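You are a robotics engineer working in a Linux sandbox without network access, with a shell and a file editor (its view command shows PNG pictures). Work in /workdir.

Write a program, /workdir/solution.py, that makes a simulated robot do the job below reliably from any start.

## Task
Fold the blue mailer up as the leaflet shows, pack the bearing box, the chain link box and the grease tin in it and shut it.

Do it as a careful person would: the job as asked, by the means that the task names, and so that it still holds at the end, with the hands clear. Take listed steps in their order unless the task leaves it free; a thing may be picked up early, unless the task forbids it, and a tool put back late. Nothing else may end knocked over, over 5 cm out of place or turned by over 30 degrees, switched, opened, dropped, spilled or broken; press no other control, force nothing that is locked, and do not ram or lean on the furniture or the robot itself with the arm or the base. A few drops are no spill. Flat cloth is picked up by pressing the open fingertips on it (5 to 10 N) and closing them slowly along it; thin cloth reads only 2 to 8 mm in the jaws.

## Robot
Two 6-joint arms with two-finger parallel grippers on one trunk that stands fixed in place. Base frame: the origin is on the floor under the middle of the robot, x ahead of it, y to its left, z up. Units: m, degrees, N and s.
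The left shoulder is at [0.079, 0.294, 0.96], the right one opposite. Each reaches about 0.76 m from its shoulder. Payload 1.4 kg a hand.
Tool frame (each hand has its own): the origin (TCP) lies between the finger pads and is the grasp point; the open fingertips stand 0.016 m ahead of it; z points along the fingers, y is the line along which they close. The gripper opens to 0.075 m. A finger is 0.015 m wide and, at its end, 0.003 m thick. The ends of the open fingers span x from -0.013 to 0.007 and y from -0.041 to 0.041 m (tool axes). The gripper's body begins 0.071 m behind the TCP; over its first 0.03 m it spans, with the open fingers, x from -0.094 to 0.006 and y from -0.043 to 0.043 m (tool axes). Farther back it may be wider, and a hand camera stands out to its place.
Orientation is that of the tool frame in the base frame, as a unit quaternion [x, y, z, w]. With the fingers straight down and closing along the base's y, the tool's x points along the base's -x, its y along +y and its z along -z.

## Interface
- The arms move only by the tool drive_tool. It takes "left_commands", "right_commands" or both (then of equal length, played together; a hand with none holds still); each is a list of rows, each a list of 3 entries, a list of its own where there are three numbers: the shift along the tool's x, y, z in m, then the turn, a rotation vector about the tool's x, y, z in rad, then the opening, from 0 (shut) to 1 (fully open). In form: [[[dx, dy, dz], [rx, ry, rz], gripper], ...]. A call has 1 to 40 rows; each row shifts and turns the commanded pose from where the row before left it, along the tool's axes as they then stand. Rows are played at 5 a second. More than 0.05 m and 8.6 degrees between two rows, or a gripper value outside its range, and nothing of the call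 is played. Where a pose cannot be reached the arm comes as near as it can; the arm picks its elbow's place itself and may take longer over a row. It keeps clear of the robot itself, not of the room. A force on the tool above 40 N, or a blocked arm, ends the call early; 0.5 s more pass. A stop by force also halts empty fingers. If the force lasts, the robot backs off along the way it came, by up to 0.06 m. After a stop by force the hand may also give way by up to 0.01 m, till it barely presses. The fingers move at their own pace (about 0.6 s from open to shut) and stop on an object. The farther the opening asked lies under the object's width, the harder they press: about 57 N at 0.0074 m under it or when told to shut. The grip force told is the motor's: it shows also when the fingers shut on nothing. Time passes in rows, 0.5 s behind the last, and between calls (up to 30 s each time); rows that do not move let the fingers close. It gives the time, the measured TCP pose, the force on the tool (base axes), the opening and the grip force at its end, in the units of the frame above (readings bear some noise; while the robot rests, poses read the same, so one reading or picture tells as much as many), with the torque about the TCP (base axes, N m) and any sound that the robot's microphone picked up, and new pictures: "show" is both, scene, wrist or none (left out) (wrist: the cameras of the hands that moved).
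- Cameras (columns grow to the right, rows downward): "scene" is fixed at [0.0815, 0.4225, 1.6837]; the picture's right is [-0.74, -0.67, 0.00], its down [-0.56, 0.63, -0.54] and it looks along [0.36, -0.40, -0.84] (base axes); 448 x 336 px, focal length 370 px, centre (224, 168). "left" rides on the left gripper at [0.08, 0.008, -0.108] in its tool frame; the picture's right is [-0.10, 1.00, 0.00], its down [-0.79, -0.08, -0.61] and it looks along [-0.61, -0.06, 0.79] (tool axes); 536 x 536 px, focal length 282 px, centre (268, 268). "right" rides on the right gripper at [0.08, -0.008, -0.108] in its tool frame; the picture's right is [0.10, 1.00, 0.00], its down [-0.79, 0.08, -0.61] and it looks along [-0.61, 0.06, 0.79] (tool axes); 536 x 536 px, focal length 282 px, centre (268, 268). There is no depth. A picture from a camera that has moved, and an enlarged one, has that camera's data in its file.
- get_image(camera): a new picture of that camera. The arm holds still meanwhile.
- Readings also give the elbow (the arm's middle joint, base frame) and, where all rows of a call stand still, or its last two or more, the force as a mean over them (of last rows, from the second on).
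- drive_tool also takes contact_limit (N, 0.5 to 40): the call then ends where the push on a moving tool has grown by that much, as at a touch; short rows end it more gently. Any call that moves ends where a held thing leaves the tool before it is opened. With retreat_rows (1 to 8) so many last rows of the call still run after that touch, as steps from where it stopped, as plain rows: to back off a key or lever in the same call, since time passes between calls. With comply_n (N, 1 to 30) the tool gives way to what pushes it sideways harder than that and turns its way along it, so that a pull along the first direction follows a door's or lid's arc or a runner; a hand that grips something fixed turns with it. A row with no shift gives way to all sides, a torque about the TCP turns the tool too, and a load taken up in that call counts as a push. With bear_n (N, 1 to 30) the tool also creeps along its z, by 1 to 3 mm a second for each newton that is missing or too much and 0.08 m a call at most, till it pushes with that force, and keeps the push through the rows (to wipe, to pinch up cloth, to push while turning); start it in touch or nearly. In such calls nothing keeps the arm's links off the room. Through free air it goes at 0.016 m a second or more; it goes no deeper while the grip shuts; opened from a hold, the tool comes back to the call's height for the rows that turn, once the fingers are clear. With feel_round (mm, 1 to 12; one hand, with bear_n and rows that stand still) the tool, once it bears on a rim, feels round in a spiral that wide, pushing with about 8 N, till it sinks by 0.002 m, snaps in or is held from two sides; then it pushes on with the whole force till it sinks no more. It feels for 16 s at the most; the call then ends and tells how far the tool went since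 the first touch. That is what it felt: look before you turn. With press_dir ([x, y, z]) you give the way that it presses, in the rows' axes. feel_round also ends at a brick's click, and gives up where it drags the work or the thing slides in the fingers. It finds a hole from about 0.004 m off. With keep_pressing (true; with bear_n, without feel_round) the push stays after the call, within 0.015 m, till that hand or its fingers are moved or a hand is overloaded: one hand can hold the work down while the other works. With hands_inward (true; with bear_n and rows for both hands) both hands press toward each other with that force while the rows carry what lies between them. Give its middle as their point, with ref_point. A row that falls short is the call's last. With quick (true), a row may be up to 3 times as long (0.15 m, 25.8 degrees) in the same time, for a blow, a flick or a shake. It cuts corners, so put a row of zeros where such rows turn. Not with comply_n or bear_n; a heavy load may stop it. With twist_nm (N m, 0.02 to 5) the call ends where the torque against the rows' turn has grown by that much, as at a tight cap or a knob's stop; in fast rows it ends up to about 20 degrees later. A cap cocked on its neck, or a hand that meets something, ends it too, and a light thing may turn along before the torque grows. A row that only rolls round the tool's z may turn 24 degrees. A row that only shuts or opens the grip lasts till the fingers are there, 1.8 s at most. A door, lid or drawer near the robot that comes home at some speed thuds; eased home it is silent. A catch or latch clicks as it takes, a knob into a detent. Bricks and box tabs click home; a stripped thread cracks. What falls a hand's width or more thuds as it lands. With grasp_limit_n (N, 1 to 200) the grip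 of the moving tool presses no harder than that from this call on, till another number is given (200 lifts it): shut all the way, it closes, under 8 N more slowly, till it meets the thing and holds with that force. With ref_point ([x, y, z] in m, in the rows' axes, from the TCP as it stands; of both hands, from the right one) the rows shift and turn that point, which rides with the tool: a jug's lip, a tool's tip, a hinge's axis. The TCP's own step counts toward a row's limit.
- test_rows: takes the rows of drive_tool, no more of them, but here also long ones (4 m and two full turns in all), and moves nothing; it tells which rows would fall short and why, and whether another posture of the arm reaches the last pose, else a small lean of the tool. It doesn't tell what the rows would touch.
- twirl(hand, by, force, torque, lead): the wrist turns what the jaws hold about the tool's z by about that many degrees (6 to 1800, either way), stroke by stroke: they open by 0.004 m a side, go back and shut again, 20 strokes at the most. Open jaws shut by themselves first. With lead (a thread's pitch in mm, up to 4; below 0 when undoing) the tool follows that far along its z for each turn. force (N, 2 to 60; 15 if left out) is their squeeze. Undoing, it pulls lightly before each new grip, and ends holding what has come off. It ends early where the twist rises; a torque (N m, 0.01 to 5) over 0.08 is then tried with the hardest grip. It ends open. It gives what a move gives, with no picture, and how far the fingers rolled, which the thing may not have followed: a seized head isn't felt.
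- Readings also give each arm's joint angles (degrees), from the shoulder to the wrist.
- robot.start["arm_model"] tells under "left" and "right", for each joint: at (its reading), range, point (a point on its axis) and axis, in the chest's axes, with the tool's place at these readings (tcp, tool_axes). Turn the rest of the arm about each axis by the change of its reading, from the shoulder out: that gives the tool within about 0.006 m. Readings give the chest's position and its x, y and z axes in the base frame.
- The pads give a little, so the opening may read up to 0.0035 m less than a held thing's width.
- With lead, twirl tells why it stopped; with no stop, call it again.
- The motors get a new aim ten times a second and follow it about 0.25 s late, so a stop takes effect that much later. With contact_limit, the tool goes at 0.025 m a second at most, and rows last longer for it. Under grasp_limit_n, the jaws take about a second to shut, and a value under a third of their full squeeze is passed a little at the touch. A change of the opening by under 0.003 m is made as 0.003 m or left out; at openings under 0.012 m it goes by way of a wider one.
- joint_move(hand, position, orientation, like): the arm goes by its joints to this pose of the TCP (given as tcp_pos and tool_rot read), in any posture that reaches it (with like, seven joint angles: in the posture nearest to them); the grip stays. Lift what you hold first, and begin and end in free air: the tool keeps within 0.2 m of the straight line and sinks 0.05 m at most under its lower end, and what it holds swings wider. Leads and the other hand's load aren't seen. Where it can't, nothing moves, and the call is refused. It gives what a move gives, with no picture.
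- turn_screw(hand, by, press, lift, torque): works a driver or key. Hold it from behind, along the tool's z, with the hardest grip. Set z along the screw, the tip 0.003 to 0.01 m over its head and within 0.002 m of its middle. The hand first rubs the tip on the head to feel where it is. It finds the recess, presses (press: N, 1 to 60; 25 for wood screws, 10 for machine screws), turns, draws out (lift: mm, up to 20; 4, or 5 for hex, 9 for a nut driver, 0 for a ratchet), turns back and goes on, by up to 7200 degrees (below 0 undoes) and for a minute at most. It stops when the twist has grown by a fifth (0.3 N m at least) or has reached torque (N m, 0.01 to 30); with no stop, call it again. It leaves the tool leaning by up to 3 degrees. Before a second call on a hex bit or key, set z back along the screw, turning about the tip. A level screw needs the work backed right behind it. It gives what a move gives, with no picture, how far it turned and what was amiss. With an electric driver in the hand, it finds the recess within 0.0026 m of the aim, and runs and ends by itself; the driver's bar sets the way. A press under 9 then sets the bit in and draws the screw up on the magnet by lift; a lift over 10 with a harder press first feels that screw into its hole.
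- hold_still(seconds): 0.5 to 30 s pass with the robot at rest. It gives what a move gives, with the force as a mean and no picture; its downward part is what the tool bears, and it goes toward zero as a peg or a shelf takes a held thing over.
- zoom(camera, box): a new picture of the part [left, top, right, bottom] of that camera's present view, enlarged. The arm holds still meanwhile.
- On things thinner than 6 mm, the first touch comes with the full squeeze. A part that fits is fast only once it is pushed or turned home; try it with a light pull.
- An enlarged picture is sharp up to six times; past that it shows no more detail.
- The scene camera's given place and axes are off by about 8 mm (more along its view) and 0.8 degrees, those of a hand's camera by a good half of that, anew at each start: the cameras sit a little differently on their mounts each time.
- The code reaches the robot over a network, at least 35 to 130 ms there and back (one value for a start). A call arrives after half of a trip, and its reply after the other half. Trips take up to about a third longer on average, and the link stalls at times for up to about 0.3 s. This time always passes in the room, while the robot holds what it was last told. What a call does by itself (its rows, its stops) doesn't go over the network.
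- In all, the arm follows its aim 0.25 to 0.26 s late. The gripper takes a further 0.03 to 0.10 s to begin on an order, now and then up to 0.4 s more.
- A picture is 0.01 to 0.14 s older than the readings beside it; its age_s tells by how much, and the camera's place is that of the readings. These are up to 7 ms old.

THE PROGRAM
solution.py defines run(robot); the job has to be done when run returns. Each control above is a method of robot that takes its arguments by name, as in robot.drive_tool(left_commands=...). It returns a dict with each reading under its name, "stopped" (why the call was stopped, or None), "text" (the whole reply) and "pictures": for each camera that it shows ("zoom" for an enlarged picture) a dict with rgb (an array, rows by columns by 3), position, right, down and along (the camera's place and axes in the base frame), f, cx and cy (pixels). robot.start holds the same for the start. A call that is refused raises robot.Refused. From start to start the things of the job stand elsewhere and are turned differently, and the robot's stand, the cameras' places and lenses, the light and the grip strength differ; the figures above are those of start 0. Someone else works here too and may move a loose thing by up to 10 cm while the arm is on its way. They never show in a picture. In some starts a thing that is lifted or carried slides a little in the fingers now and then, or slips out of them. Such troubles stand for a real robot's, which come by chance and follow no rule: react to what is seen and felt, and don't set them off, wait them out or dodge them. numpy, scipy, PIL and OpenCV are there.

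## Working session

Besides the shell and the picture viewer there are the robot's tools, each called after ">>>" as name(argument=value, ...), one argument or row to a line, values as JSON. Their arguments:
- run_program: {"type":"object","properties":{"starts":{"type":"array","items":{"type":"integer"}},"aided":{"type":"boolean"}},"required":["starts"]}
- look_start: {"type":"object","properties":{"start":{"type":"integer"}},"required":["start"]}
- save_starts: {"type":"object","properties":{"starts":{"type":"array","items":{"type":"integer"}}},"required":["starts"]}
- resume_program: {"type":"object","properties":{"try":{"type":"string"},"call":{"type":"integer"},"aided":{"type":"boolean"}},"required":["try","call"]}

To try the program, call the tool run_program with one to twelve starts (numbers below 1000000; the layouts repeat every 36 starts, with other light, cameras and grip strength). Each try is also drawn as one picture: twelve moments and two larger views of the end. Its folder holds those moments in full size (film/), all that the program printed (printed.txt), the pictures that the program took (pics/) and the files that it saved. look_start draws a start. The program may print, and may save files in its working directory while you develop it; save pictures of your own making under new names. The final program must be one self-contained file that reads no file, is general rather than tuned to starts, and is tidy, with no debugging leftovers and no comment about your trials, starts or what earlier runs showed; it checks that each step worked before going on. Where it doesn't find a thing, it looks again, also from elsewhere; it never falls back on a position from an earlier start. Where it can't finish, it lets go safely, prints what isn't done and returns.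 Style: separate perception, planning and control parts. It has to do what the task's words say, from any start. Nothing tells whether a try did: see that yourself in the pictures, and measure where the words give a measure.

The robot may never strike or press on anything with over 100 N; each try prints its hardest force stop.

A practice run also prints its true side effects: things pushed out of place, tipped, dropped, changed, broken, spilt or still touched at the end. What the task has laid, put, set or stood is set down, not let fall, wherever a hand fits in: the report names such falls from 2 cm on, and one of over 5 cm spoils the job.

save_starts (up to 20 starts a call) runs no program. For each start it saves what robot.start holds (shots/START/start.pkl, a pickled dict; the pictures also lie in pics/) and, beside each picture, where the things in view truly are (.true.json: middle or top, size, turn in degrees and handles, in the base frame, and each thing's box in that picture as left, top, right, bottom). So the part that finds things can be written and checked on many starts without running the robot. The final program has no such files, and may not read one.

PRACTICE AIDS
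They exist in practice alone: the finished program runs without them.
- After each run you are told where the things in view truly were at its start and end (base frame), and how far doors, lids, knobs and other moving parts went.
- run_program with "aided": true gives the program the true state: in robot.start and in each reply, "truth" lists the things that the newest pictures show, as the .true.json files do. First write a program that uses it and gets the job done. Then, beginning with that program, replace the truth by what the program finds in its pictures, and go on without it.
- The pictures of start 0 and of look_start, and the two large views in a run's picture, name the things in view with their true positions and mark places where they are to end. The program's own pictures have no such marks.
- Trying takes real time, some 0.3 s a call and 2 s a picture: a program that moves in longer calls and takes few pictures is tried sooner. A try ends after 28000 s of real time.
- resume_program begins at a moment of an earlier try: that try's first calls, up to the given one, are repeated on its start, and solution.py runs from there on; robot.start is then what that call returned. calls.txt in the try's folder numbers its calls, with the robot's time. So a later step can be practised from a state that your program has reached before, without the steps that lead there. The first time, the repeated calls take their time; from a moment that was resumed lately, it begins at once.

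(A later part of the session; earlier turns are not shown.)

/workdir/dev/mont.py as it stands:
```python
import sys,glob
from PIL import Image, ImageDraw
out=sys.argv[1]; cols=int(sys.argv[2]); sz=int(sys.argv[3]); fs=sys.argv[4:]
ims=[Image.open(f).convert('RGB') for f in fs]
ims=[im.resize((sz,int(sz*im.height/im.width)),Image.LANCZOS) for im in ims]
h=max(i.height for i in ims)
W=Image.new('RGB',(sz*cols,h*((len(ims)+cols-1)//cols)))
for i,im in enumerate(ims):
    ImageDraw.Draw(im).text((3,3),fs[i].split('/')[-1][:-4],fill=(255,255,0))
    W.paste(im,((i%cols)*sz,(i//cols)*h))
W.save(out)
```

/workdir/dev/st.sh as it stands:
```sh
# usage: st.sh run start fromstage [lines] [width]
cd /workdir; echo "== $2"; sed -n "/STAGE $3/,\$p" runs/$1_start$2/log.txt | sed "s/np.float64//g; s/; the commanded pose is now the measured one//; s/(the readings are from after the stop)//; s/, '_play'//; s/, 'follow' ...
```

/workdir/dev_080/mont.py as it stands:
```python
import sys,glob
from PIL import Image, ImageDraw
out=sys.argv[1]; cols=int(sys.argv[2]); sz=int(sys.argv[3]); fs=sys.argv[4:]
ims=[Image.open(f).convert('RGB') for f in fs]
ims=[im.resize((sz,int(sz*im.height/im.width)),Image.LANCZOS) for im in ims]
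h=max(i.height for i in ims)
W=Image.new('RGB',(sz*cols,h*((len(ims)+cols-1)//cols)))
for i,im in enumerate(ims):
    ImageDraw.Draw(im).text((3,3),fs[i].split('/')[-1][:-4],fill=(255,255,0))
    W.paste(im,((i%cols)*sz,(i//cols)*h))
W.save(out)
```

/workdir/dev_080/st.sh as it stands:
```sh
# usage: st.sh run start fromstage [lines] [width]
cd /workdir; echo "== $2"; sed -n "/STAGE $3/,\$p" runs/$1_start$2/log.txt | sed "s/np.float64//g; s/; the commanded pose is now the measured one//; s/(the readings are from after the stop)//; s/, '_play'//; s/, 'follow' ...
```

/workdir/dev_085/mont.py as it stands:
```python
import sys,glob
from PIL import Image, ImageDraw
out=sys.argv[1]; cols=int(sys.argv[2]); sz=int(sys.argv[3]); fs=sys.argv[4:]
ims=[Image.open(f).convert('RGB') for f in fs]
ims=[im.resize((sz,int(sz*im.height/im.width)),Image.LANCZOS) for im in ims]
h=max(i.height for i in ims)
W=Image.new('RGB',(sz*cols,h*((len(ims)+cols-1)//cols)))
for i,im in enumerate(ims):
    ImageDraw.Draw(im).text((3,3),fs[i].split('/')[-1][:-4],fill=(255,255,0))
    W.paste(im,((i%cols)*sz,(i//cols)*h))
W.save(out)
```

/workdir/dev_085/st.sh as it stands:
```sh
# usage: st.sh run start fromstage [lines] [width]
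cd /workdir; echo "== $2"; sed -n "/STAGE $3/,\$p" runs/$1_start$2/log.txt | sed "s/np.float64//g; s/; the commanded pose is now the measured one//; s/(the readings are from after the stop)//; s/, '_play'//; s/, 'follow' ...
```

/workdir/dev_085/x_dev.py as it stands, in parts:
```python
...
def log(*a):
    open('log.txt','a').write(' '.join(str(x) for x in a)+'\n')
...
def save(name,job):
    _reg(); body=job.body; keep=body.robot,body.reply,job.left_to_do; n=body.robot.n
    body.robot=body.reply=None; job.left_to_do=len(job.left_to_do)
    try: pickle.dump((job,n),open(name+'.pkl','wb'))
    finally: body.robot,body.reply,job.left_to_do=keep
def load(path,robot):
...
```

View /workdir/start0/pics/000_scene.png

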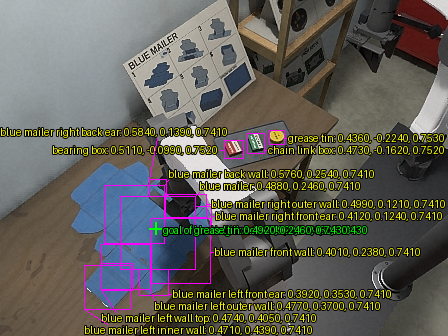

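```bash
cd /workdir; sh dev/st.sh 085 11 s09 48 170; sh dev/st.sh 085 17 s09 40 170; ls runs/085_start11/pics | tail -5; ls runs/085_start11/pics | wc -l
```

```text
== 11
STAGE s09 roll in the right side wall #369 t996
plan R roll -1 -0.018 26 -1 m11 
plan L press left [0  0.04 0 ] (50, -50, 0) m4 
plan L press left [0  0.04 0 ] (28, -50, 45) m13 
  see#371 [0.381 0.239] -3 s0.91/193 innerL=23(28) innerR=24(10) 
  see#375 [0.38  0.238] -4 s0.86/229 innerL=23(28) innerR=24(10) 
      #377 ebR=100 efR=99 innerR=25 outerR=90 topR=62
     > sweep err [ 2 -1  3] F [-2 -5  4] gap 41.3
  see#380 [0.379 0.238] -3 s0.78/423 front=66 back=70 ebL=72 efL=76 innerL=23(28) innerR=44(26) 
plan L NONE brace_stroke 
plan L NONE brace_stroke 
plan L brace 1 0.041 24 1 m12 
  see#382 [0.379 0.237] -3 s0.92/175 innerL=22(28) outerR=94(90) innerR=42(26) 
     > press err [-1  0 -1] F [ 1  2 13] gap 72.0
      #385 efL=100 efR=90 front=92
     > work err [ 1 -6 -2] F [1 0 8] gap 24.3
  see#387 [0.377 0.238] -3 s0.81/294 front=94 back=87(70) ebL=89(72) efL=90(100) innerL=22(28) efR=102(90) innerR=45(26) [back, ebL, efL, floor]
      #388 ebR=94 innerR=85 topR=44
     > lower err [ 0  0 18] F [-3 -6  8] gap 35.5
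FAIL the inner wall would not go down [run, work, attempt, close_side, roll_side]
free_hands #388
      #389 innerR=88
      #390 ebR=73 efL=103 innerR=47 outerR=52 topR=38
      #392 efL=76 efR=74 M=[0.381, 0.241, 0.741] 0 t0
      #395 front=74
  see#398 [0.372 0.24 ] -0 s0.71/266 front=74 back=71 ebL=72 efL=75 innerL=23(28) ebR=77(73) efR=77(74) outerR=53 innerR=52(47) [ebR, efR, outerR, innerR]
  see#398 [0.372 0.24 ] -0 s0.72/265 front=74 back=71 ebL=72 efL=75 innerL=23(28) ebR=97(73) efR=100(74) outerR=92(51) innerR=80(47) [ebR, efR, outerR, innerR]
  see#398 [0.372 0.24 ] -0 s0.71/266 front=74 back=71 ebL=72 efL=75 innerL=23(28) ebR=77(73) efR=77(74) outerR=53 innerR=52(47) [ebR, efR, outerR, innerR]
  see#400 [0.372 0.239] -0 s0.69/599 front=74 back=71 ebL=72 efL=75 innerL=23(28) ebR=72 efR=74 outerR=50 innerR=43(47) [ebR]
  see#400 [0.372 0.239] -0 s0.66/542 front=74 back=71 ebL=72 efL=75 innerL=23(28) ebR=97(73) efR=82(74) outerR=91(51) innerR=83(47) [ebR, efR, outerR, innerR]
  see#400 [0.372 0.239] -0 s0.66/532 front=74 back=71 ebL=72 efL=75 innerL=23(28) ebR=95(73) efR=101(74) outerR=91(51) innerR=83(47) [ebR, efR, outerR, innerR]
  see#400 [0.372 0.239] -0 s0.69/593 front=74 back=71 ebL=72 efL=75 innerL=23(28) ebR=72 efR=74 outerR=50 innerR=43(47) [ebR, efR]
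  see#402 [0.371 0.239] -0 s0.72/958 front=74 back=71 ebL=72 efL=76 innerL=23(28) ebR=100(73) efR=74 outerR=51 innerR=43(47) 
  see#402 [0.371 0.239] -0 s0.68/852 front=74 back=71 ebL=72 efL=76 innerL=23(28) ebR=97(73) efR=74 outerR=90(51) innerR=82(47) [ebR, outerR, innerR]
  see#402 [0.371 0.239] -0 s0.69/853 front=74 back=71 ebL=72 efL=76 innerL=23(28) ebR=100(73) efR=74 outerR=90(51) innerR=98(47) [outerR, innerR]
  see#402 [0.371 0.239] -0 s0.72/964 front=74 back=71 ebL=72 efL=76 innerL=23(28) ebR=72 efR=74 outerR=51 innerR=43(47) [ebR]
plan R roll -1 -0.01 26 -1 m14 
plan L press left [0  0.04 0 ] (50, -50, 0) m4 
plan L press left [0  0.04 0 ] (28, -50, 45) m15 
  see#404 [0.373 0.24 ] 0 s0.76/281 innerL=23(28) ebR=99(73) innerR=43(47) 
  see#408 [0.373 0.242] -0 s0.60/260 innerL=23(28) ebR=99(73) innerR=43(47) 
      #409 ebR=84 efR=82 innerR=56 outerR=61 topR=53
      #412 ebR=77 efR=78 front=71 innerR=60 topR=48
     > sweep err [13 25 31] F [-3 -4  3] gap 39.5
  see#415 [0.372 0.238] -0 s0.58/358 front=71 back=70 ebL=72 efL=76 innerL=23(28) ebR=95(77) efR=95(78) outerR=86(61) innerR=42(60) 
plan L NONE brace_stroke 
plan L brace 1 0.038 24 1 m10 
  see#417 [0.372 0.239] 0 s0.91/152 innerL=22(28) ebR=95(77) efR=95(77) outerR=84(61) innerR=42(60) 
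== 17
STAGE s09 roll in the right side wall #483 t1315
plan R roll -1 -0.01 32 -1 m12 
plan L press left [0  0.04 0 ] (50, -50, 0) m6 
plan L press left [0  0.04 0 ] (28, -50, 45) m15 5s
  see#486 [0.377 0.238] -4 s0.88/198 innerL=23(19) innerR=21(31) 
  see#490 [0.375 0.239] -4 s0.94/225 innerL=23(19) innerR=20(31) 
      #492 ebR=99 efR=98 innerR=66 outerR=93 topR=25
     > sweep err [ 4 -1  3] F [-2 -4  3] gap 42.9
  see#495 [0.377 0.237] -4 s0.81/452 front=65 back=69 ebL=70 efL=71 innerL=23(19) ebR=95(99) efR=95(98) innerR=46(67) 
plan L NONE brace_stroke 
plan L NONE brace_stroke 
plan L NONE brace_stroke 
plan L brace 1 0.044 24 1 m8 
  see#497 [0.376 0.237] -4 s0.92/173 innerL=22(19) ebR=95(98) innerR=48(69) 
      #498 innerR=69
     > press err [-3 -2 -2] F [ 1  2 13] gap 69.6
      #500 ebR=91 efL=88 efR=90 front=92 innerR=74 outerL=38 outerR=90 M=[0.376, 0.243, 0.741] 2 t0
     > work err [-9 -1 -6] F [3 2 8] gap 22.9
  see#502 [0.37  0.242] 2 s0.71/301 front=91 back=90(69) ebL=92(69) efL=90 outerL=43(38) ebR=95(90) efR=95(90) innerR=50(75) [back, ebL, efL, floor]
      #503 efL=93 innerR=109
     > lower err [ 1 -2 15] F [-3 -8  7] gap 34.7
FAIL the inner wall would not go down [run, work, attempt, close_side, roll_side]
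free_hands #503
      #505 ebR=72 efL=71 efR=76 innerR=63 outerR=53 topR=11
      #510 front=74
  see#513 [0.367 0.239] 2 s0.81/271 front=75 back=69 ebL=69 efL=71 ebR=75(72) efR=75 outerR=77(52) innerR=50(62) [ebR, efR, outerR, innerR]
  see#513 [0.367 0.239] 2 s0.83/256 front=75 back=68 ebL=69 efL=71 ebR=93(72) efR=93(75) outerR=98(52) innerR=81(62) [ebR, efR, outerR, innerR]
  see#513 [0.367 0.239] 2 s0.82/257 front=75 back=69 ebL=69 efL=71 ebR=77(72) efR=77 outerR=53 innerR=52(62) [ebR, efR, outerR, innerR]
  see#515 [0.368 0.239] 2 s0.84/443 front=74 back=69 ebL=69 efL=71 innerL=22(19) ebR=74(72) efR=74 outerR=52 innerR=36(62) [ebR]
  see#515 [0.368 0.239] 2 s0.73/476 front=74 back=68 ebL=69 efL=71 innerL=22(19) ebR=104(72) efR=74 outerR=91(52) innerR=90(62) [ebR, efR, outerR, innerR]
  see#515 [0.368 0.239] 2 s0.84/440 front=74 back=69 ebL=69 efL=71 innerL=22(19) ebR=69(72) efR=74 outerR=52 innerR=36(62) [ebR]
  see#515 [0.368 0.239] 2 s0.84/444 front=74 back=69 ebL=69 efL=71 ebR=75(72) efR=74 outerR=52 innerR=36(62) 
plan R roll -1 -0.01 26 -1 m13 
plan L press left [0  0.055 0  ] (40, -50, 0) m8 
plan L press left [0  0.04 0 ] (28, -25, 45) m17 
  see#517 [0.368 0.239] 2 s0.87/264 innerL=22(19) outerR=49(52) innerR=37(62) 
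  see#521 [0.368 0.24 ] 2 s0.75/279 innerR=37(62) 
      #522 ebR=81 efR=78 innerR=93 outerR=62 topR=17
      #523 ebR=86 front=72 outerR=65
      #525 efR=89 innerR=106 outerR=88
599_right.png
601_left.json
601_left.png
603_left.json
603_left.png
378
```

```bash
cd /workdir; ls runs/085_start11/pics | grep png | awk -F_ '$1>=378 && $1<=390'; ls runs/085_start17/pics | grep png | awk -F_ '$1>=494 && $1<=504'; sed -n '378,390p' runs/085_start11/calls.txt | cut -c1-150
```

```text
378_right.png
384_left.png
385_right.png
387_right.png
390_right.png
498_left.png
499_right.png
501_right.png
378 1035.7 s drive_tool
379 1035.8 s get_image
380 1035.9 s get_image
381 1042.3 s drive_tool
382 1042.4 s get_image
383 1044.5 s drive_tool
384 1046.5 s drive_tool
385 1049.1 s drive_tool
386 1049.2 s get_image
387 1049.3 s get_image
388 1053.9 s drive_tool
389 1055.4 s drive_tool
390 1060.0 s drive_tool
```

```bash
cd /workdir; python3 dev/mont.py tmp/m.png 3 536 runs/085_start11/pics/384_left.png runs/085_start11/pics/385_right.png runs/085_start11/pics/387_right.png runs/085_start17/pics/498_left.png runs/085_start17/pics/499_right.png runs/085_start17/pics/501_right.png
```

```text
(no output)
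```

View /workdir/tmp/m.png

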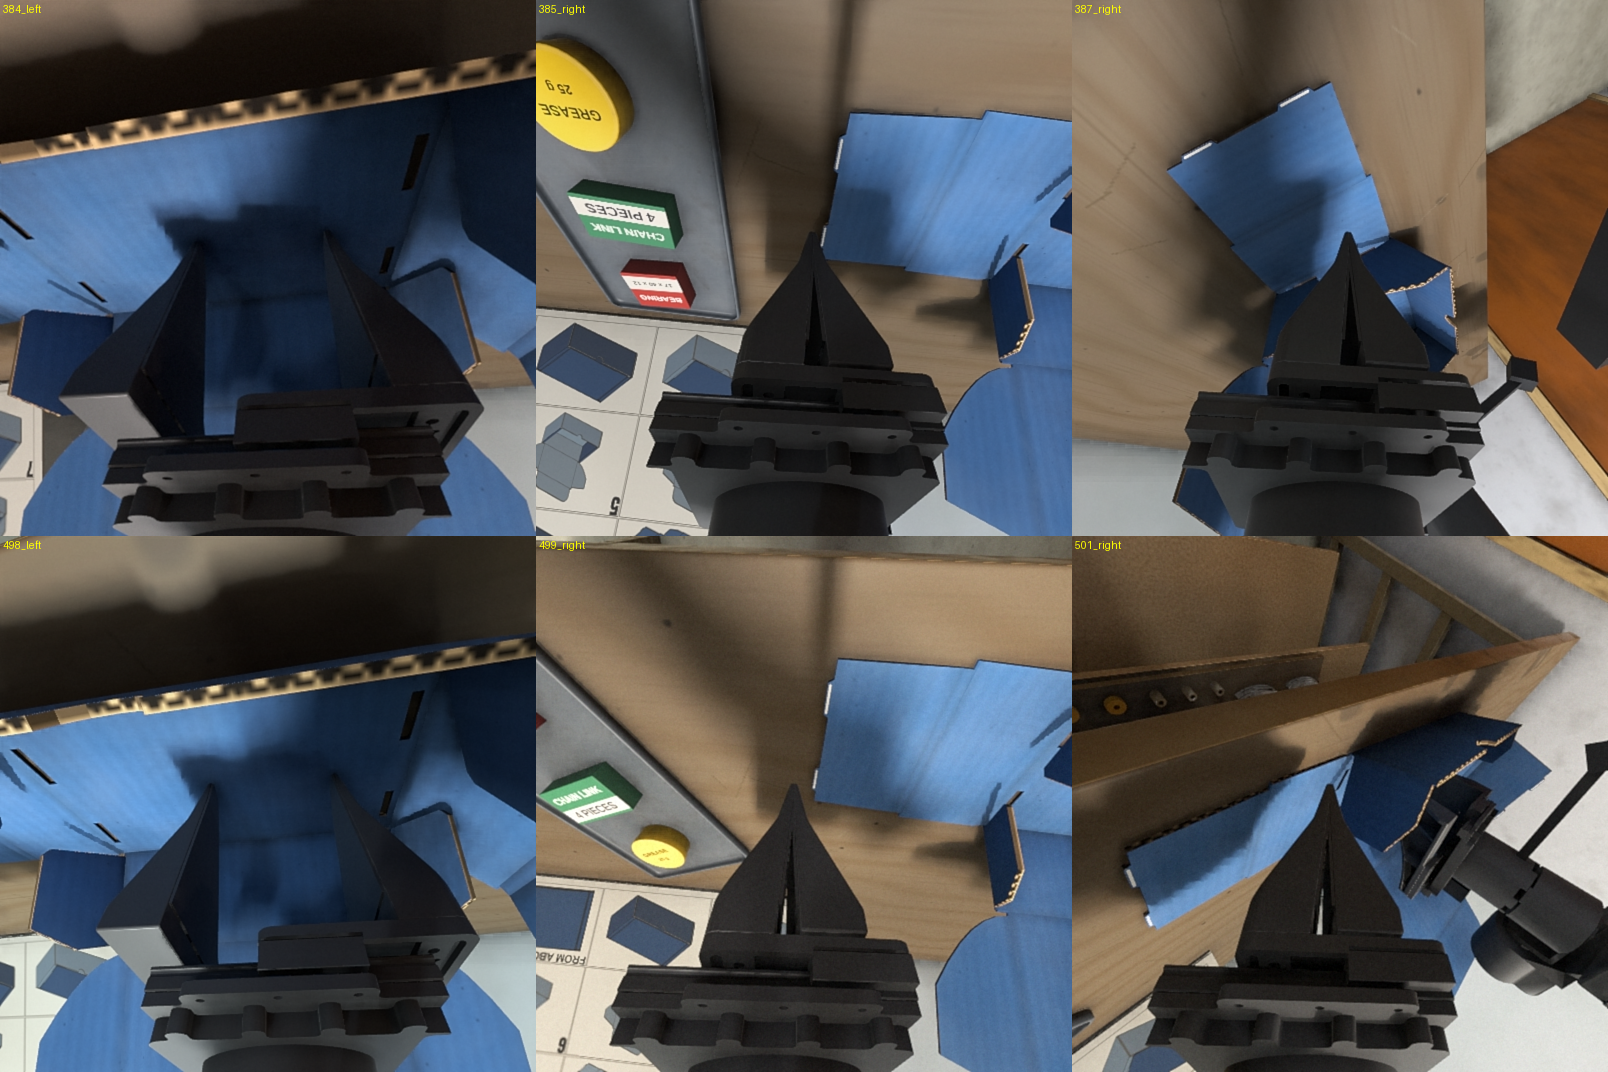

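```bash
cd /workdir; ls -t tmp/*.py | head -40 | tr '\n' ' '; ls runs/085_start11/see38*.pkl runs/085_start17/see49*.pkl runs/085_start17/see50*.pkl; cat > tmp/shw.py <<'EOF'
import sys,pickle,numpy as np
from PIL import Image, ImageDraw
ims=[]
for f in sys.argv[2:]:
    d=pickle.load(open('/workdir/runs/'+f+'.pkl','rb'))
    for v in d[0]:
        im=Image.fromarray(v[0]['rgb']); ImageDraw.Draw(im).text((2,2),f,fill='yellow'); ims.append(im)
c=int(sys.argv[1]); W=Image.new('RGB',(536*c,536*((len(ims)+c-1)//c)))
for i,im in enumerate(ims): W.paste(im,(536*(i%c),536*(i//c)))
W.save('/workdir/tmp/m.png')
EOF
python3 tmp/shw.py 3 085_start11/see382 085_start11/see387 085_start17/see497 085_start17/see502
```

```text
tmp/lib.py tmp/q1.py tmp/q6.py tmp/dry.py tmp/e6.py tmp/q9.py tmp/q8.py tmp/e5.py tmp/e4.py tmp/q7.py tmp/e3.py tmp/e2.py tmp/e1.py tmp/q5.py tmp/q3.py tmp/q4.py tmp/q2.py tmp/lib_bg.py tmp/drags.py tmp/ed.py tmp/t.py tmp/errs.py tmp/all.py tmp/h.py tmp/t4.py tmp/t2.py tmp/t3.py tmp/e_ulid_old.py tmp/body4.py tmp/body3.py tmp/body2.py tmp/body.py tmp/ld.py tmp/sp.py tmp/sp3.py tmp/sp2.py tmp/pk.py tmp/pk2.py tmp/see.py tmp/tv.py runs/085_start11/see380.pkl
runs/085_start11/see382.pkl
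runs/085_start11/see387.pkl
runs/085_start17/see490.pkl
runs/085_start17/see495.pkl
runs/085_start17/see497.pkl
runs/085_start17/see502.pkl
```

View /workdir/tmp/m.png

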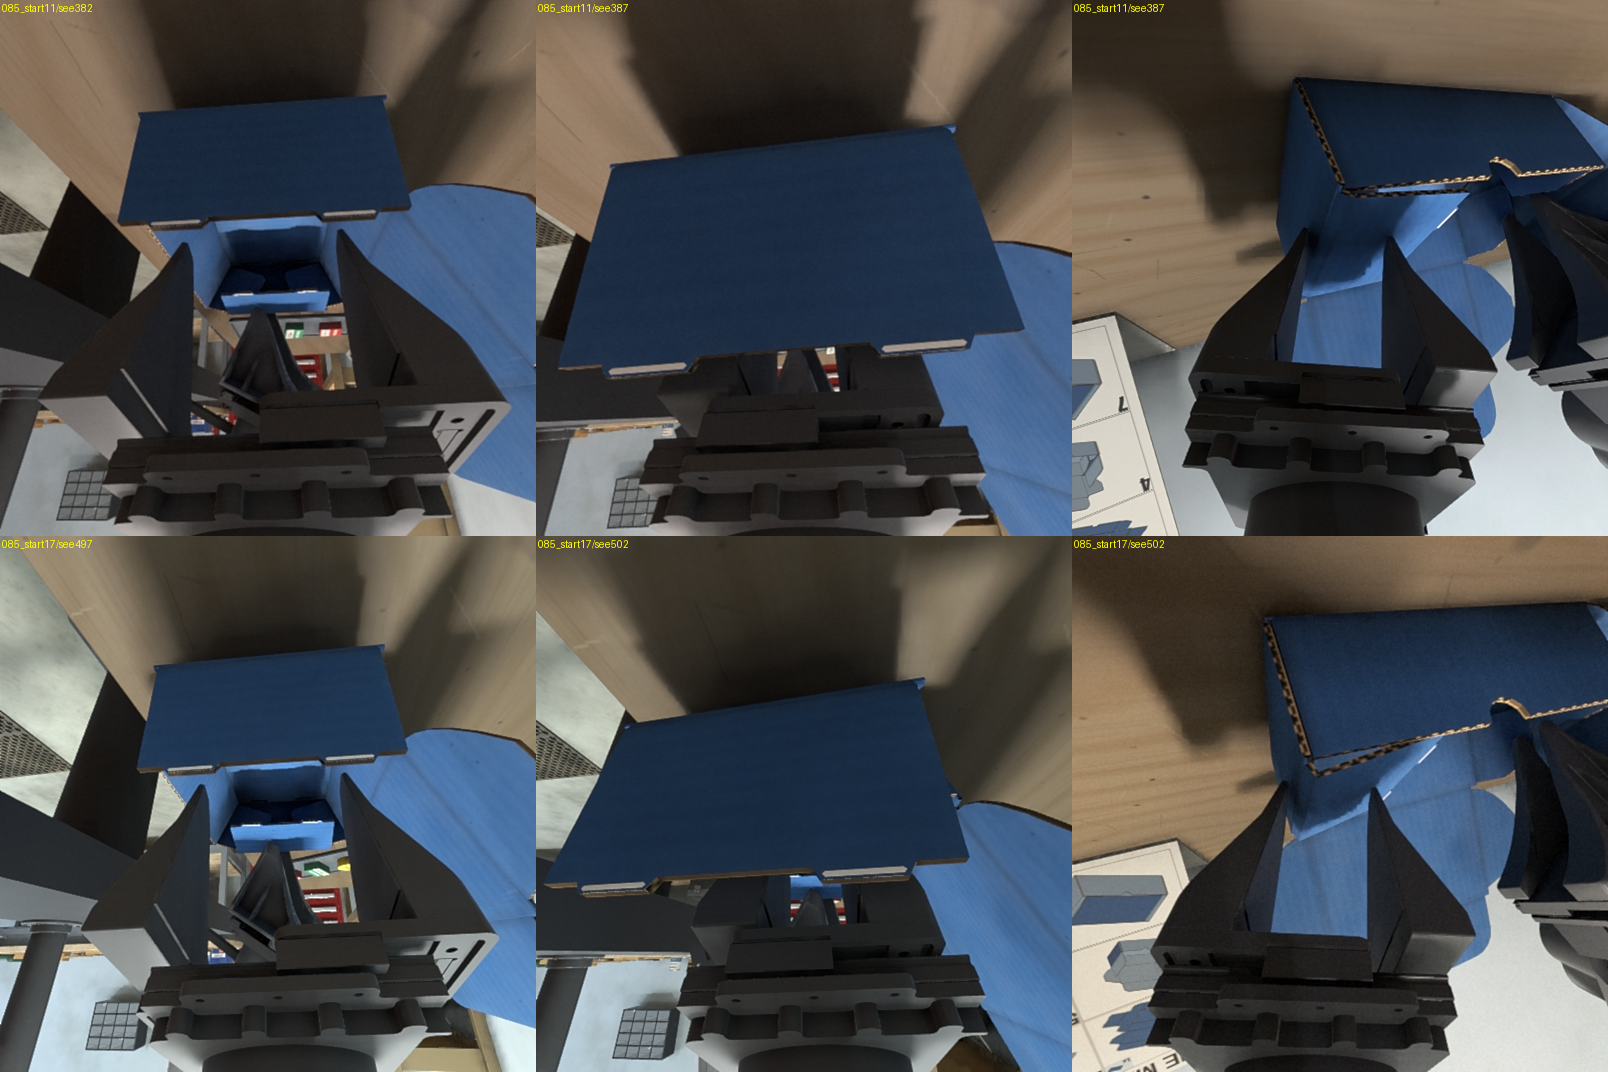

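```bash
cd /workdir; for k in front back efL ebL efR ebR wingL topR topL innerR innerL outerR; do echo -n "$k: "; grep -h '^      #' runs/*/log.txt | grep -oE " $k=[0-9]+" | cut -d= -f2 | sort -n | tail -12 | tr '\n' ' '; echo; done; python3 - <<'EOF'
import json,glob
t=json.load(open(glob.glob('/workdir/shots/0/pics/*scene*.true.json')[0]))
t=t if isinstance(t,list) else t.get('things',t)
for x in t:
    if 'now' in x: print({k:v for k,v in x.items() if k not in('box','centre')})
EOF
ls runs/085_start11; tail -c 1500 runs/085_start11/printed.txt
```

```text
front: 141 141 141 141 141 141 141 141 142 142 143 143 
back: 91 91 91 91 91 130 131 131 131 139 148 148 
efL: 144 144 145 145 145 145 145 147 147 148 148 159 
ebL: 140 140 140 140 140 141 141 142 142 153 156 159 
efR: 143 143 143 144 144 144 145 145 146 147 147 148 
ebR: 142 142 142 142 142 143 144 144 145 145 146 157 
wingL: 84 86 91 95 100 103 125 126 133 150 161 170 
topR: 77 77 78 78 79 80 80 80 85 88 98 99 
topL: 68 68 70 70 72 74 74 74 78 81 82 99 
innerR: 129 129 129 130 131 131 132 132 134 134 140 146 
innerL: 122 122 122 122 122 122 122 122 122 122 122 122 
outerR: 93 93 93 93 93 94 94 94 94 95 95 96 
{'name': 'blue mailer front wall', 'moves': 'turns', 'axis': [-0.09, 1.0, 0.0], 'pivot': [0.432, 0.241, 0.741], 'now': 0.0, 'shut_open': [90.0, 0.0]}
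{'name': 'blue mailer right front ear', 'handles': [[0.417, 0.105, 0.741]], 'moves': 'turns', 'axis': [-1.0, -0.09, 0.0], 'pivot': [0.408, 0.149, 0.741], 'now': -0.0, 'shut_open': [90.0, 0.0]}
{'name': 'blue mailer left front ear', 'handles': [[0.394, 0.373, 0.741]], 'moves': 'turns', 'axis': [1.0, 0.09, 0.0], 'pivot': [0.392, 0.328, 0.741], 'now': -0.0, 'shut_open': [90.0, 0.0]}
{'name': 'blue mailer right outer wall', 'moves': 'turns', 'axis': [-1.0, -0.09, 0.0], 'pivot': [0.496, 0.153, 0.741], 'now': -0.0, 'shut_open': [90.0, 0.0]}
{'name': 'blue mailer right wall top', 'moves': 'turns', 'axis': [-1.0, -0.09, 0.0], 'pivot': [0.502, 0.09, 0.741], 'now': 0.0, 'shut_open': [90.0, 0.0]}
{'name': 'blue mailer left outer wall', 'moves': 'turns', 'axis': [1.0, 0.09, 0.0], 'pivot': [0.48, 0.339, 0.741], 'now': -0.0, 'shut_open': [90.0, 0.0]}
{'name': 'blue mailer right inner wall', 'handles': [[0.507, 0.029, 0.741]], 'moves': 'turns', 'axis': [-1.0, -0.09, 0.0], 'pivot': [0.502, 0.083, 0.741], 'now': 0.0, 'shut_open': [90.0, 0.0]}
{'name': 'blue mailer back wall', 'moves': 'turns', 'axis': [0.09, -1.0, 0.0], 'pivot': [0.544, 0.251, 0.741], 'now': -0.0, 'shut_open': [90.0, 0.0]}
{'name': 'blue mailer left wall top', 'moves': 'turns', 'axis': [1.0, 0.09, 0.0], 'pivot': [0.475, 0.402, 0.741], 'now': 0.0, 'shut_open': [90.0, 0.0]}
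{'name': 'blue mailer right back ear', 'handles': [[0.582, 0.119, 0.741]], 'moves': 'turns', 'axis': [-1.0, -0.09, 0.0], 'pivot': [0.584, 0.164, 0.741], 'now': 0.0, 'shut_open': [90.0, 0.0]}
{'name': 'blue mailer left inner wall', 'handles': [[0.469, 0.463, 0.741]], 'moves': 'turns', 'axis': [1.0, 0.09, 0.0], 'pivot': [0.474, 0.408, 0.741], 'now': 0.0, 'shut_open': [90.0, 0.0]}
calls.txt
film
film.png
log.txt
pics
printed.txt
s00.pkl
s01.pkl
s02.pkl
s03.pkl
s04.pkl
s05.pkl
s06.pkl
s07.pkl
s08.pkl
s09.pkl
see049.pkl
see052.pkl
see063.pkl
see124.pkl
see134.pkl
see137.pkl
see141.pkl
see145.pkl
see151.pkl
see154.pkl
see163.pkl
see166.pkl
see175.pkl
see177.pkl
see179.pkl
see189.pkl
see202.pkl
see210.pkl
see222.pkl
see224.pkl
see234.pkl
see237.pkl
see250.pkl
see260.pkl
see263.pkl
see279.pkl
see282.pkl
see287.pkl
see289.pkl
see293.pkl
see297.pkl
see303.pkl
see305.pkl
see308.pkl
see314.pkl
see316.pkl
see319.pkl
see325.pkl
see327.pkl
see330.pkl
see336.pkl
see338.pkl
see341.pkl
see347.pkl
see350.pkl
see354.pkl
see359.pkl
see367.pkl
see369.pkl
see371.pkl
see375.pkl
see380.pkl
see382.pkl
see387.pkl
see398.pkl
see400.pkl
see402.pkl
see404.pkl
see408.pkl
see415.pkl
see417.pkl
see422.pkl
see433.pkl
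see435.pkl
see437.pkl
see439.pkl
see443.pkl
see450.pkl
see452.pkl
see464.pkl
see466.pkl
see468.pkl
see470.pkl
see474.pkl
see481.pkl
see483.pkl
see496.pkl
see498.pkl
see500.pkl
see503.pkl
see507.pkl
see514.pkl
see522.pkl
see524.pkl
see526.pkl
see528.pkl
see532.pkl
see539.pkl
see541.pkl
see543.pkl
solution.py
Stopped: the left hand has no room to work.
Not done: roll in the right side wall
Not done: roll in the left side wall
Not done: pack the spares
Not done: bend the lid's right wing
Not done: bend the lid's left wing
Not done: bend the tuck flap
Not done: shut the lid
```

```bash
cd /workdir; cat dev/e_plan.py; sed -n 1,30p dev/a_base.py
```

```text
# =============================================================================
# Planning: free space
# =============================================================================

class Step:
    """A true tool pose to pass, with the gap of the fingers (m), the force to exert (N)
    and the bends that the mailer should then have."""

    def __init__(self, pose, gap=None, force=(0, 0, 0), speed=None, bends=None):
        self.pose, self.gap, self.force = pose, gap, np.array(force, float)
        self.speed, self.bends, self.fits = speed, bends, True

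    def moved(self, motion):
        return Step(motion @ self.pose, self.gap, motion.R @ self.force, self.speed, self.bends)


def _hand_spheres():
    """Spheres that fill the shut hand (x, y, z, radius), and how each moves with the gap."""
    spheres = []
    for height, thick, width in ((2, 3, 12), (8, 4, 18), (15, 5, 24), (24, 6.5, 32),
                                 (35, 10, 42), (49, 14, 56), (66, 21, 84)):
        for x in np.linspace(6 - thick / 2, 6 - width + thick / 2, int(np.ceil(width / max(thick, 7)))):
            spheres += [(x, side * thick / 2, 16 - height, thick / 2, side / 2) for side in (1, -1)]
    spheres += [(x, y, -88, 19, 0) for x in (-77, -44, -11) for y in (-28, 0, 28)]
    spheres += [(-44, 0, -122, 34, 0), (-44, 0, -160, 34, 0),
                (88, 0, -116, 20, 0), (55, 0, -128, 10, 0), (20, 0, -138, 12, 0)]
    spheres = np.array(spheres, float)
    return spheres[:, :4] * MM, spheres[:, 4]


HAND_SPHERES, HAND_SLIDE = _hand_spheres()
FINGER_END = np.count_nonzero(HAND_SPHERES[:, 2] > -0.012)


def arm_spheres(model, q, gap):
    """Spheres round the hand and the arm, from the fingertips to the elbow."""
    return _spheres(model.tool(q), model.chain.forward(q)[1], gap)


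def _spheres(tool, joints, gap):
    hand = tool @ (HAND_SPHERES[:, :3] + np.outer(HAND_SLIDE * gap, EY))
    _, shoulder, elbow, wrist, knuckle, _ = joints
    links = [np.r_[knuckle, 0.052], np.r_[(knuckle + wrist) / 2, 0.05], np.r_[(shoulder + elbow) / 2, 0.045]]
    links += [np.r_[wrist + (elbow - wrist) * k, 0.054] for k in (0, 0.25, 0.5, 0.75, 1)]
    return np.vstack([np.c_[hand, HAND_SPHERES[:, 3]], links])


def outside(*excess):
    return np.linalg.norm(np.maximum(excess, 0), axis=0)


def body_clearance(chain, q, gap):
    """How far this command keeps off those that the robot refuses: near its shelf, shoulder or upper arm."""
    tool, joints, _ = chain.forward(q)
    spheres = _spheres(tool, joints, gap)[:len(HAND_SPHERES) + 2]
    centres, radii = spheres[:, :3], np.maximum(spheres[:, 3], 0.02 * (np.arange(len(spheres)) > FINGER_END))
    shelf = outside(centres[:, 0] - 0.16, centres[:, 2] - 0.85)
    shoulder = outside(np.linalg.norm(centres[:, :2] - joints[0, :2], axis=1), centres[:, 2] - 0.93) - 0.045
    upper = joints[2] - joints[1]
    nearest = joints[1] + np.outer(np.clip((centres - joints[1]) @ upper / (upper @ upper), 0, 1), upper)
    return (np.min([shelf, shoulder, np.linalg.norm(centres - nearest, axis=1) - 0.042], 0) - radii).min() - 0.008


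class Room:
    """The bench, the walls, and on the right the tray, the leaflet behind it and the rack beside it.

    tray: where the spares were first seen, which tells how far off the leaflet and the rack must be;
    spares: the poses of those that are in the way."""

    def __init__(self, tray=(), spares=None):
        self.clutter, self.leaflet, self.rack, self.things = 0.025, 0.49, -0.58, None
        if len(tray) == len(SPARES):
            self.clutter, self.leaflet = 0.004, max(0.49, max(x for x, _, _ in tray) + 0.055)
            self.rack = min(-0.41, min(y for _, y, _ in tray) - 0.14)
        if spares:
            self.things = cKDTree(np.vstack([pose @ spare.cloud for spare, pose in spares.items()]))

    def clearance(self, spheres):
        x, y, z, radius = spheres.T
        tray = outside(y, z - BENCH - self.clutter)
        if self.things:
            tray = np.minimum(tray, self.things.query(spheres[:, :3])[0] - 0.004)
        leaflet = outside(y - 0.07, 0.85 * (self.leaflet - x) + 0.52 * (z - BENCH), z - 1.02)
        rack = outside(y - self.rack, 0.36 - x)
        return np.min([z - BENCH, 0.72 - x, 0.64 - y, y + 0.58, tray, leaflet, rack], 0) - radius


ROOM = Room()


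def sphere_distances(ours, theirs):
    if len(theirs) == 0:
        return np.full(len(ours), np.inf)
    between = np.linalg.norm(ours[:, None, :3] - theirs[:, :3], axis=2)
    return (between - theirs[:, 3]).min(1) - ours[:, 3]


class Space:
    """What an arm has to keep clear of: the room, card, and the other arm's spheres."""

    ARM_MARGIN = 0.018

    def __init__(self, cloud, other=NO_SPHERES, room=ROOM):
        self.tree, self.other, self.room = cKDTree(cloud), other, room

    def clearance(self, spheres, touching=False):
        """The least distance to anything; when touching, the fingers' ends may meet card and bench."""
        card = self.tree.query(spheres[:, :3], distance_upper_bound=0.1)[0] - CARD / 2 - spheres[:, 3]
        room = self.room.clearance(spheres)
        if touching:
            card[:FINGER_END] = np.inf
            room[:FINGER_END] = 3 * room[:FINGER_END] + 0.012
        return min(card.min(), room.min(), self.arm_clearance(spheres))

    def arm_clearance(self, spheres):
        return sphere_distances(spheres, self.other).min() - self.ARM_MARGIN


def find_posture(model, pose, near=None):
    """Joint angles for a true tool pose, or None."""
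    bearing = np.radians(heading(pose.p - model.chain.points[0])) * np.sign(model.chain.axes[0, 2])
    seeds = [np.r_[bearing, np.radians([35, 90, 55, 90, roll])] for roll in (-60, 60)]
    for seed in seeds if near is None else [near]:
        q, miss = model.solve(pose, seed)
        if miss < 5e-4 and body_clearance(model.chain, q, 0.03) > 0:
            return q
    return None


def posture_for(model, pose):
    q = find_posture(model, pose)
    if q is None:
        raise JobFailed(f"the arm cannot reach {np.round(pose.p, 3)}")
    return q


def joint_margin(model, q):
    """Degrees to the nearest joint limit."""
    return np.degrees(min((q - model.chain.limits[:, 0]).min(), (model.chain.limits[:, 1] - q).min()))


def find_route(model, start, goal, gap, space, load=np.zeros((0, 3)), margin=0.015):
    """Postures that lead from start to goal through free space; load: points of a held thing, in the tool's frame."""
    def room_at(q):
        held = np.c_[model.tool(q) @ load, np.full(len(load), 0.006)]
        return min(space.clearance(np.vstack([held, arm_spheres(model, q, gap)])), body_clearance(model.chain, q, gap) + 0.005)

    leeway = [(q, min(margin, room_at(q) - 0.002)) for q in (start, goal)]

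    def free(a, b):
        for k in np.linspace(0, 1, int(np.degrees(np.abs(b - a).max()) / 2) + 2)[1:]:
            q = a + (b - a) * k
            needed = min(least + 0.06 * np.abs(q - end).max() for end, least in leeway)
            if room_at(q) < min(margin, needed):
                return False
        return True

    def ways_out(q):
        pose, out = model.tool(q), [q]
        for shift in (-0.05 * pose.R[:, 2], 0.06 * EZ, -0.1 * pose.R[:, 2], 0.12 * EZ):
            backed = find_posture(model, pose.shifted(shift), q)
            if backed is not None and free(q, backed):
                out.append(backed)
        return out

    if free(start, goal):
        return [goal]
    exits, entries = ways_out(start), ways_out(goal)
    pairs = [(a, b) for a in exits for b in entries]
    for a, b in sorted(pairs, key=lambda ab: np.abs(ab[0] - start).sum() + np.abs(ab[1] - goal).sum()):
        if free(a, b):
            return [a, b, goal]
    chance = np.random.default_rng(0)
    low, high = model.chain.limits.T
    for attempt in range(300):
        a, b = pairs[chance.integers(len(pairs))]
        via = a + (b - a) * chance.uniform(0, 1, 6) + chance.normal(0, 0.1 + attempt / 500, 6)
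        via = np.clip(via - [0, chance.uniform(0, 0.6), 0, 0, 0, 0], low + 0.1, high - 0.1)
        if room_at(via) > margin and free(a, via) and free(via, b):
            return [a, via, b, goal]
    raise JobFailed("there is no free way for the arm")


class Stroke:
    """Steps for one hand, in named parts, checked for reach and room; it may touch the handled panels."""

    def __init__(self, handled=(), **parts):
        self.handled, self.parts, self.grips, self.clasps, self.design = handled, parts, {}, False, None
        self.postures, self.spheres, self.merit = [], [], -np.inf

    def steps(self):
        return [step for part in self.parts.values() for step in part]

    def rate(self, model, space_at, to_beat=-np.inf):
        """The merit is the least of all margins, in mm of room or degrees of joint range."""
        q, gap, bends, merit = None, 0.0, {}, np.inf
        for step in self.steps():
            q = find_posture(model, step.pose, q) if step.fits else None
            if q is None:
                return
            gap, bends = gap if step.gap is None else step.gap, step.bends or bends
            spheres = arm_spheres(model, q, gap)
            space = space_at(bends, self.handled)
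            room = space.clearance(spheres, touching=True)
            self.postures.append(q)
            self.spheres.append(spheres)
            command = q + model.chain.lead(q, step.force)
            if step.force.any():
                self.spheres.append(arm_spheres(model, command, gap))
                room = min(room, space.arm_clearance(self.spheres[-1]))
            merit = min(merit, room / MM + 6, body_clearance(model.chain, command, gap) / MM,
                        joint_margin(model, q), (np.degrees(q[2]) - 22) / 1.5)
            if merit <= to_beat:
                return
        self.merit = merit

    def push(self):
        """The strongest level force."""
        return max((step.force for step in self.steps()), key=lambda force: np.linalg.norm(force[:2]))

    def swept(self):
        """Spheres round all the room that the arm takes on its way."""
        spheres = np.vstack(self.spheres)
        return spheres[np.unique(np.round(spheres / 0.004), axis=0, return_index=True)[1]]


def spaces(mailer, others=NO_SPHERES):
    """Gives the Space for any bends of this mailer."""
    space = cache(lambda bends, handled: Space(mailer.bent(dict(bends)).cloud(handled), others))
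    return lambda bends, handled: space(tuple(bends.items()), handled)


def spaces_beside(mailer, work):
    """Gives the Space that another hand's stroke, and the card that it moves, leave free."""
    shapes = [mailer.bent(dict(bends)) for bends in {tuple((step.bends or {}).items()) for step in work.steps()}]
    space = cache(lambda handled: Space(np.vstack([shape.cloud(handled) for shape in [mailer, *shapes]]), work.swept()))
    return lambda bends, handled: space(handled)


def drawn_up(design, mailer):
    """A design makes a stroke for a mailer; the stroke keeps its design."""
    stroke = design(mailer)
    stroke.design = design
    return stroke


def choose_stroke(model, mailer, designs, space_at, enough=12.0):
    """Of these ways to do a thing, the first with enough margin, or else the one with the most; None if none works."""
    best = None
    for design in designs:
        stroke = drawn_up(design, mailer)
        stroke.rate(model, space_at, best.merit if best else 0.0)
        if stroke.merit > (best.merit if best else 0.0):
            best = stroke
            if best.merit >= enough:
                break
    return best


def choose_from_groups(model, mailer, groups, space_at, margin=4.0):
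    """The best stroke of the first group that has one with this margin, or else of all; None if none works.

    A group is a list of designs, or a function that makes one."""
    strokes = []
    for group in groups:
        stroke = choose_stroke(model, mailer, group(model, mailer, space_at) if callable(group) else group, space_at)
        if stroke and stroke.merit > margin:
            return stroke
        strokes += [stroke] if stroke else []
    return max(strokes, key=lambda stroke: stroke.merit, default=None)


"""Fold the blue roll-end mailer, pack the three spares into it and shut it."""
import re
from contextlib import suppress
from copy import copy
from functools import cache, partial
from itertools import product

import cv2
import numpy as np
from scipy.ndimage import map_coordinates
from scipy.optimize import minimize
from scipy.spatial import ConvexHull, cKDTree
from scipy.spatial.transform import Rotation

HANDS = ("left", "right")
MM = 1e-3
EX, EY, EZ = np.eye(3)
FULL_GAP = 0.075
BENCH = 0.74
NO_SPHERES = np.zeros((0, 4))


def other(hand):
    return HANDS[1 - HANDS.index(hand)]


def side_of(hand):
    return 1 - 2 * HANDS.index(hand)
```

```bash
cd /workdir; cat > tmp/edge.py <<'EOF'
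import pickle,numpy as np,cv2,sys
from PIL import Image,ImageDraw
ims=[]
for s in range(0,36,2):
    st=pickle.load(open(f'shots/{s}/start.pkl','rb'))
    p=st['pictures']['scene']
    xs=np.arange(0.42,0.26,-0.001); ys=np.arange(0.52,0.0,-0.001)
    X,Y=np.meshgrid(xs,ys,indexing='ij'); P=np.stack([X,Y,np.full_like(X,0.74)],-1)-p['position']
    z=P@p['along']; u=P@p['right']/z*p['f']+p['cx']; v=P@p['down']/z*p['f']+p['cy']
    im=Image.fromarray(cv2.remap(np.asarray(p['rgb']),u.astype('f4'),v.astype('f4'),cv2.INTER_LINEAR)); d=ImageDraw.Draw(im)
    for x in (0.30,0.32,0.34,0.36):
        r=(0.42-x)*1000
        for c in range(0,520,60): d.line([(c,r),(c+8,r)],fill='red' if x!=0.34 else 'yellow')
    d.text((2,2),str(s),fill='yellow'); ims.append(im)
W=Image.new('RGB',(524*3,164*6))
for i,im in enumerate(ims): W.paste(im,(524*(i%3),164*(i//3)))
W.save('tmp/m.png')
EOF
python3 tmp/edge.py
```

```text
(no output)
```

View /workdir/tmp/m.png

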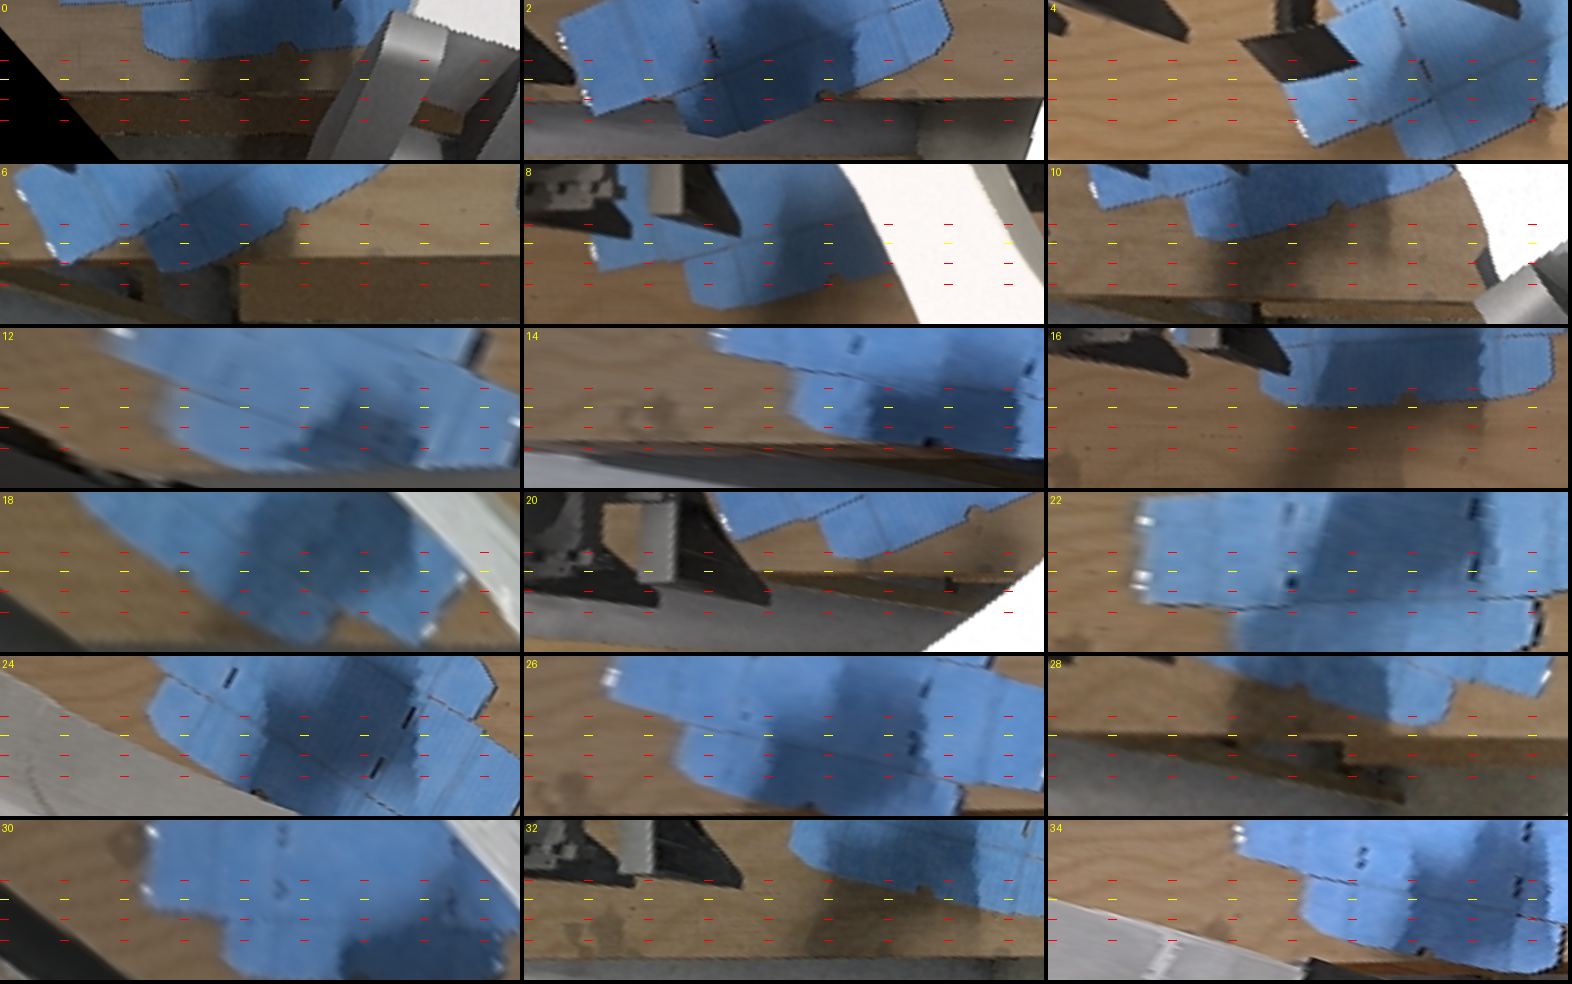

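```bash
cd /workdir; python3 - <<'EOF'
import glob,re
for f in sorted(glob.glob('runs/08[0-5]_start*/log.txt')):
    L=open(f).read().split('\n'); out=[]
    for i,l in enumerate(L):
        m=re.match(r'plan (.) lift inner_(\w+) (.*)',l)
        if not m: continue
        ev=[]
        for k in L[i+1:]:
            if k.startswith('STAGE') or re.match(r'plan . (lift|raise|roll)',k): break
            if k.startswith('      #'):
                e=re.findall(r'(top|inner|outer)%s=(-?\d+)'%m[1],k)
                if e: ev.append(''.join(a[0]+b for a,b in e))
        if ev: out.append(f"{m[1]}[{' '.join(m[3].split()[-3:-1])}] "+' '.join(ev))
    if out: print(f[5:-8].replace('_start','.'),' | '.join(out))
EOF
```

```text
080.1 R[0 -1] i52 i61 i29 | L[0 -1] i20 i7
080.13 R[0 -1] i4 | R[18 -1] i19 i7
080.18 R[0 -1] i25 i51 i24 | L[0 -1] i19 i7
080.2 R[0 -1] i23 i43 i19 | L[0 -1] i16 i5 | L[0 -1] i13o3 i5o0
080.20 R[0 -1] i21 i60 i28
080.21 R[0 -1] i37 i60 i28 | L[0 -1] i14 i5
080.25 R[0 -1] i20 i7 | R[18 -1] i71 i35 | L[0 -1] i16 i6
080.3 R[0 -1] i30 i63 i30 | L[0 -1] i20 i7
080.5 R[0 -1] i4 | R[18 -1] i19 i7
080.6 R[0 -1] i38 i61 i28 | L[0 -1] i22 i18 i7
080.7 R[0 -1] i30 i64 i24 | L[0 -1] i19 i6 | L[0 -1] i16 i6
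080.9 R[0 -1] i3 | R[0 -1] i18 i7 | L[0 -1] i22 o3 i8o0
082.3 R[10 -1] t3 | R[10 -1] i49t36 i24t16 | L[0 -1] i19t50 t74 i7t35
085.10 L[0 -1] i21t70 i8t33 | R[10 -1] i38t19 i16t6
085.11 L[0 -1] i58t36 i27t15 | R[10 -1] t3 | R[10 -1] i26t58 i10t27
085.12 L[0 -1] i56t37 i26t16 | R[10 -1] i29t20 i12t7 | R[10 -1] i70t23 i34t9
085.16 L[0 -1] i59t32 i28t14 | R[10 -1] t3 | R[10 -1] i18t64 i6t30
085.17 L[0 -1] i44t47 i19t20 | R[0 -1] i58t25 i27t10
085.23 L[0 -1] i21t66 i8t32 | R[10 -1] i47t22 i29t8
085.24 L[0 -1] i22t68 i8t33 | R[10 -1] i43t22 i24t8
085.26 L[0 -1] i21t68 i8t33 | R[10 -1] i57t22 i29t8
085.8 L[0 -1] i21t70 i8t34 | R[10 -1] i44t21 i18t6
```

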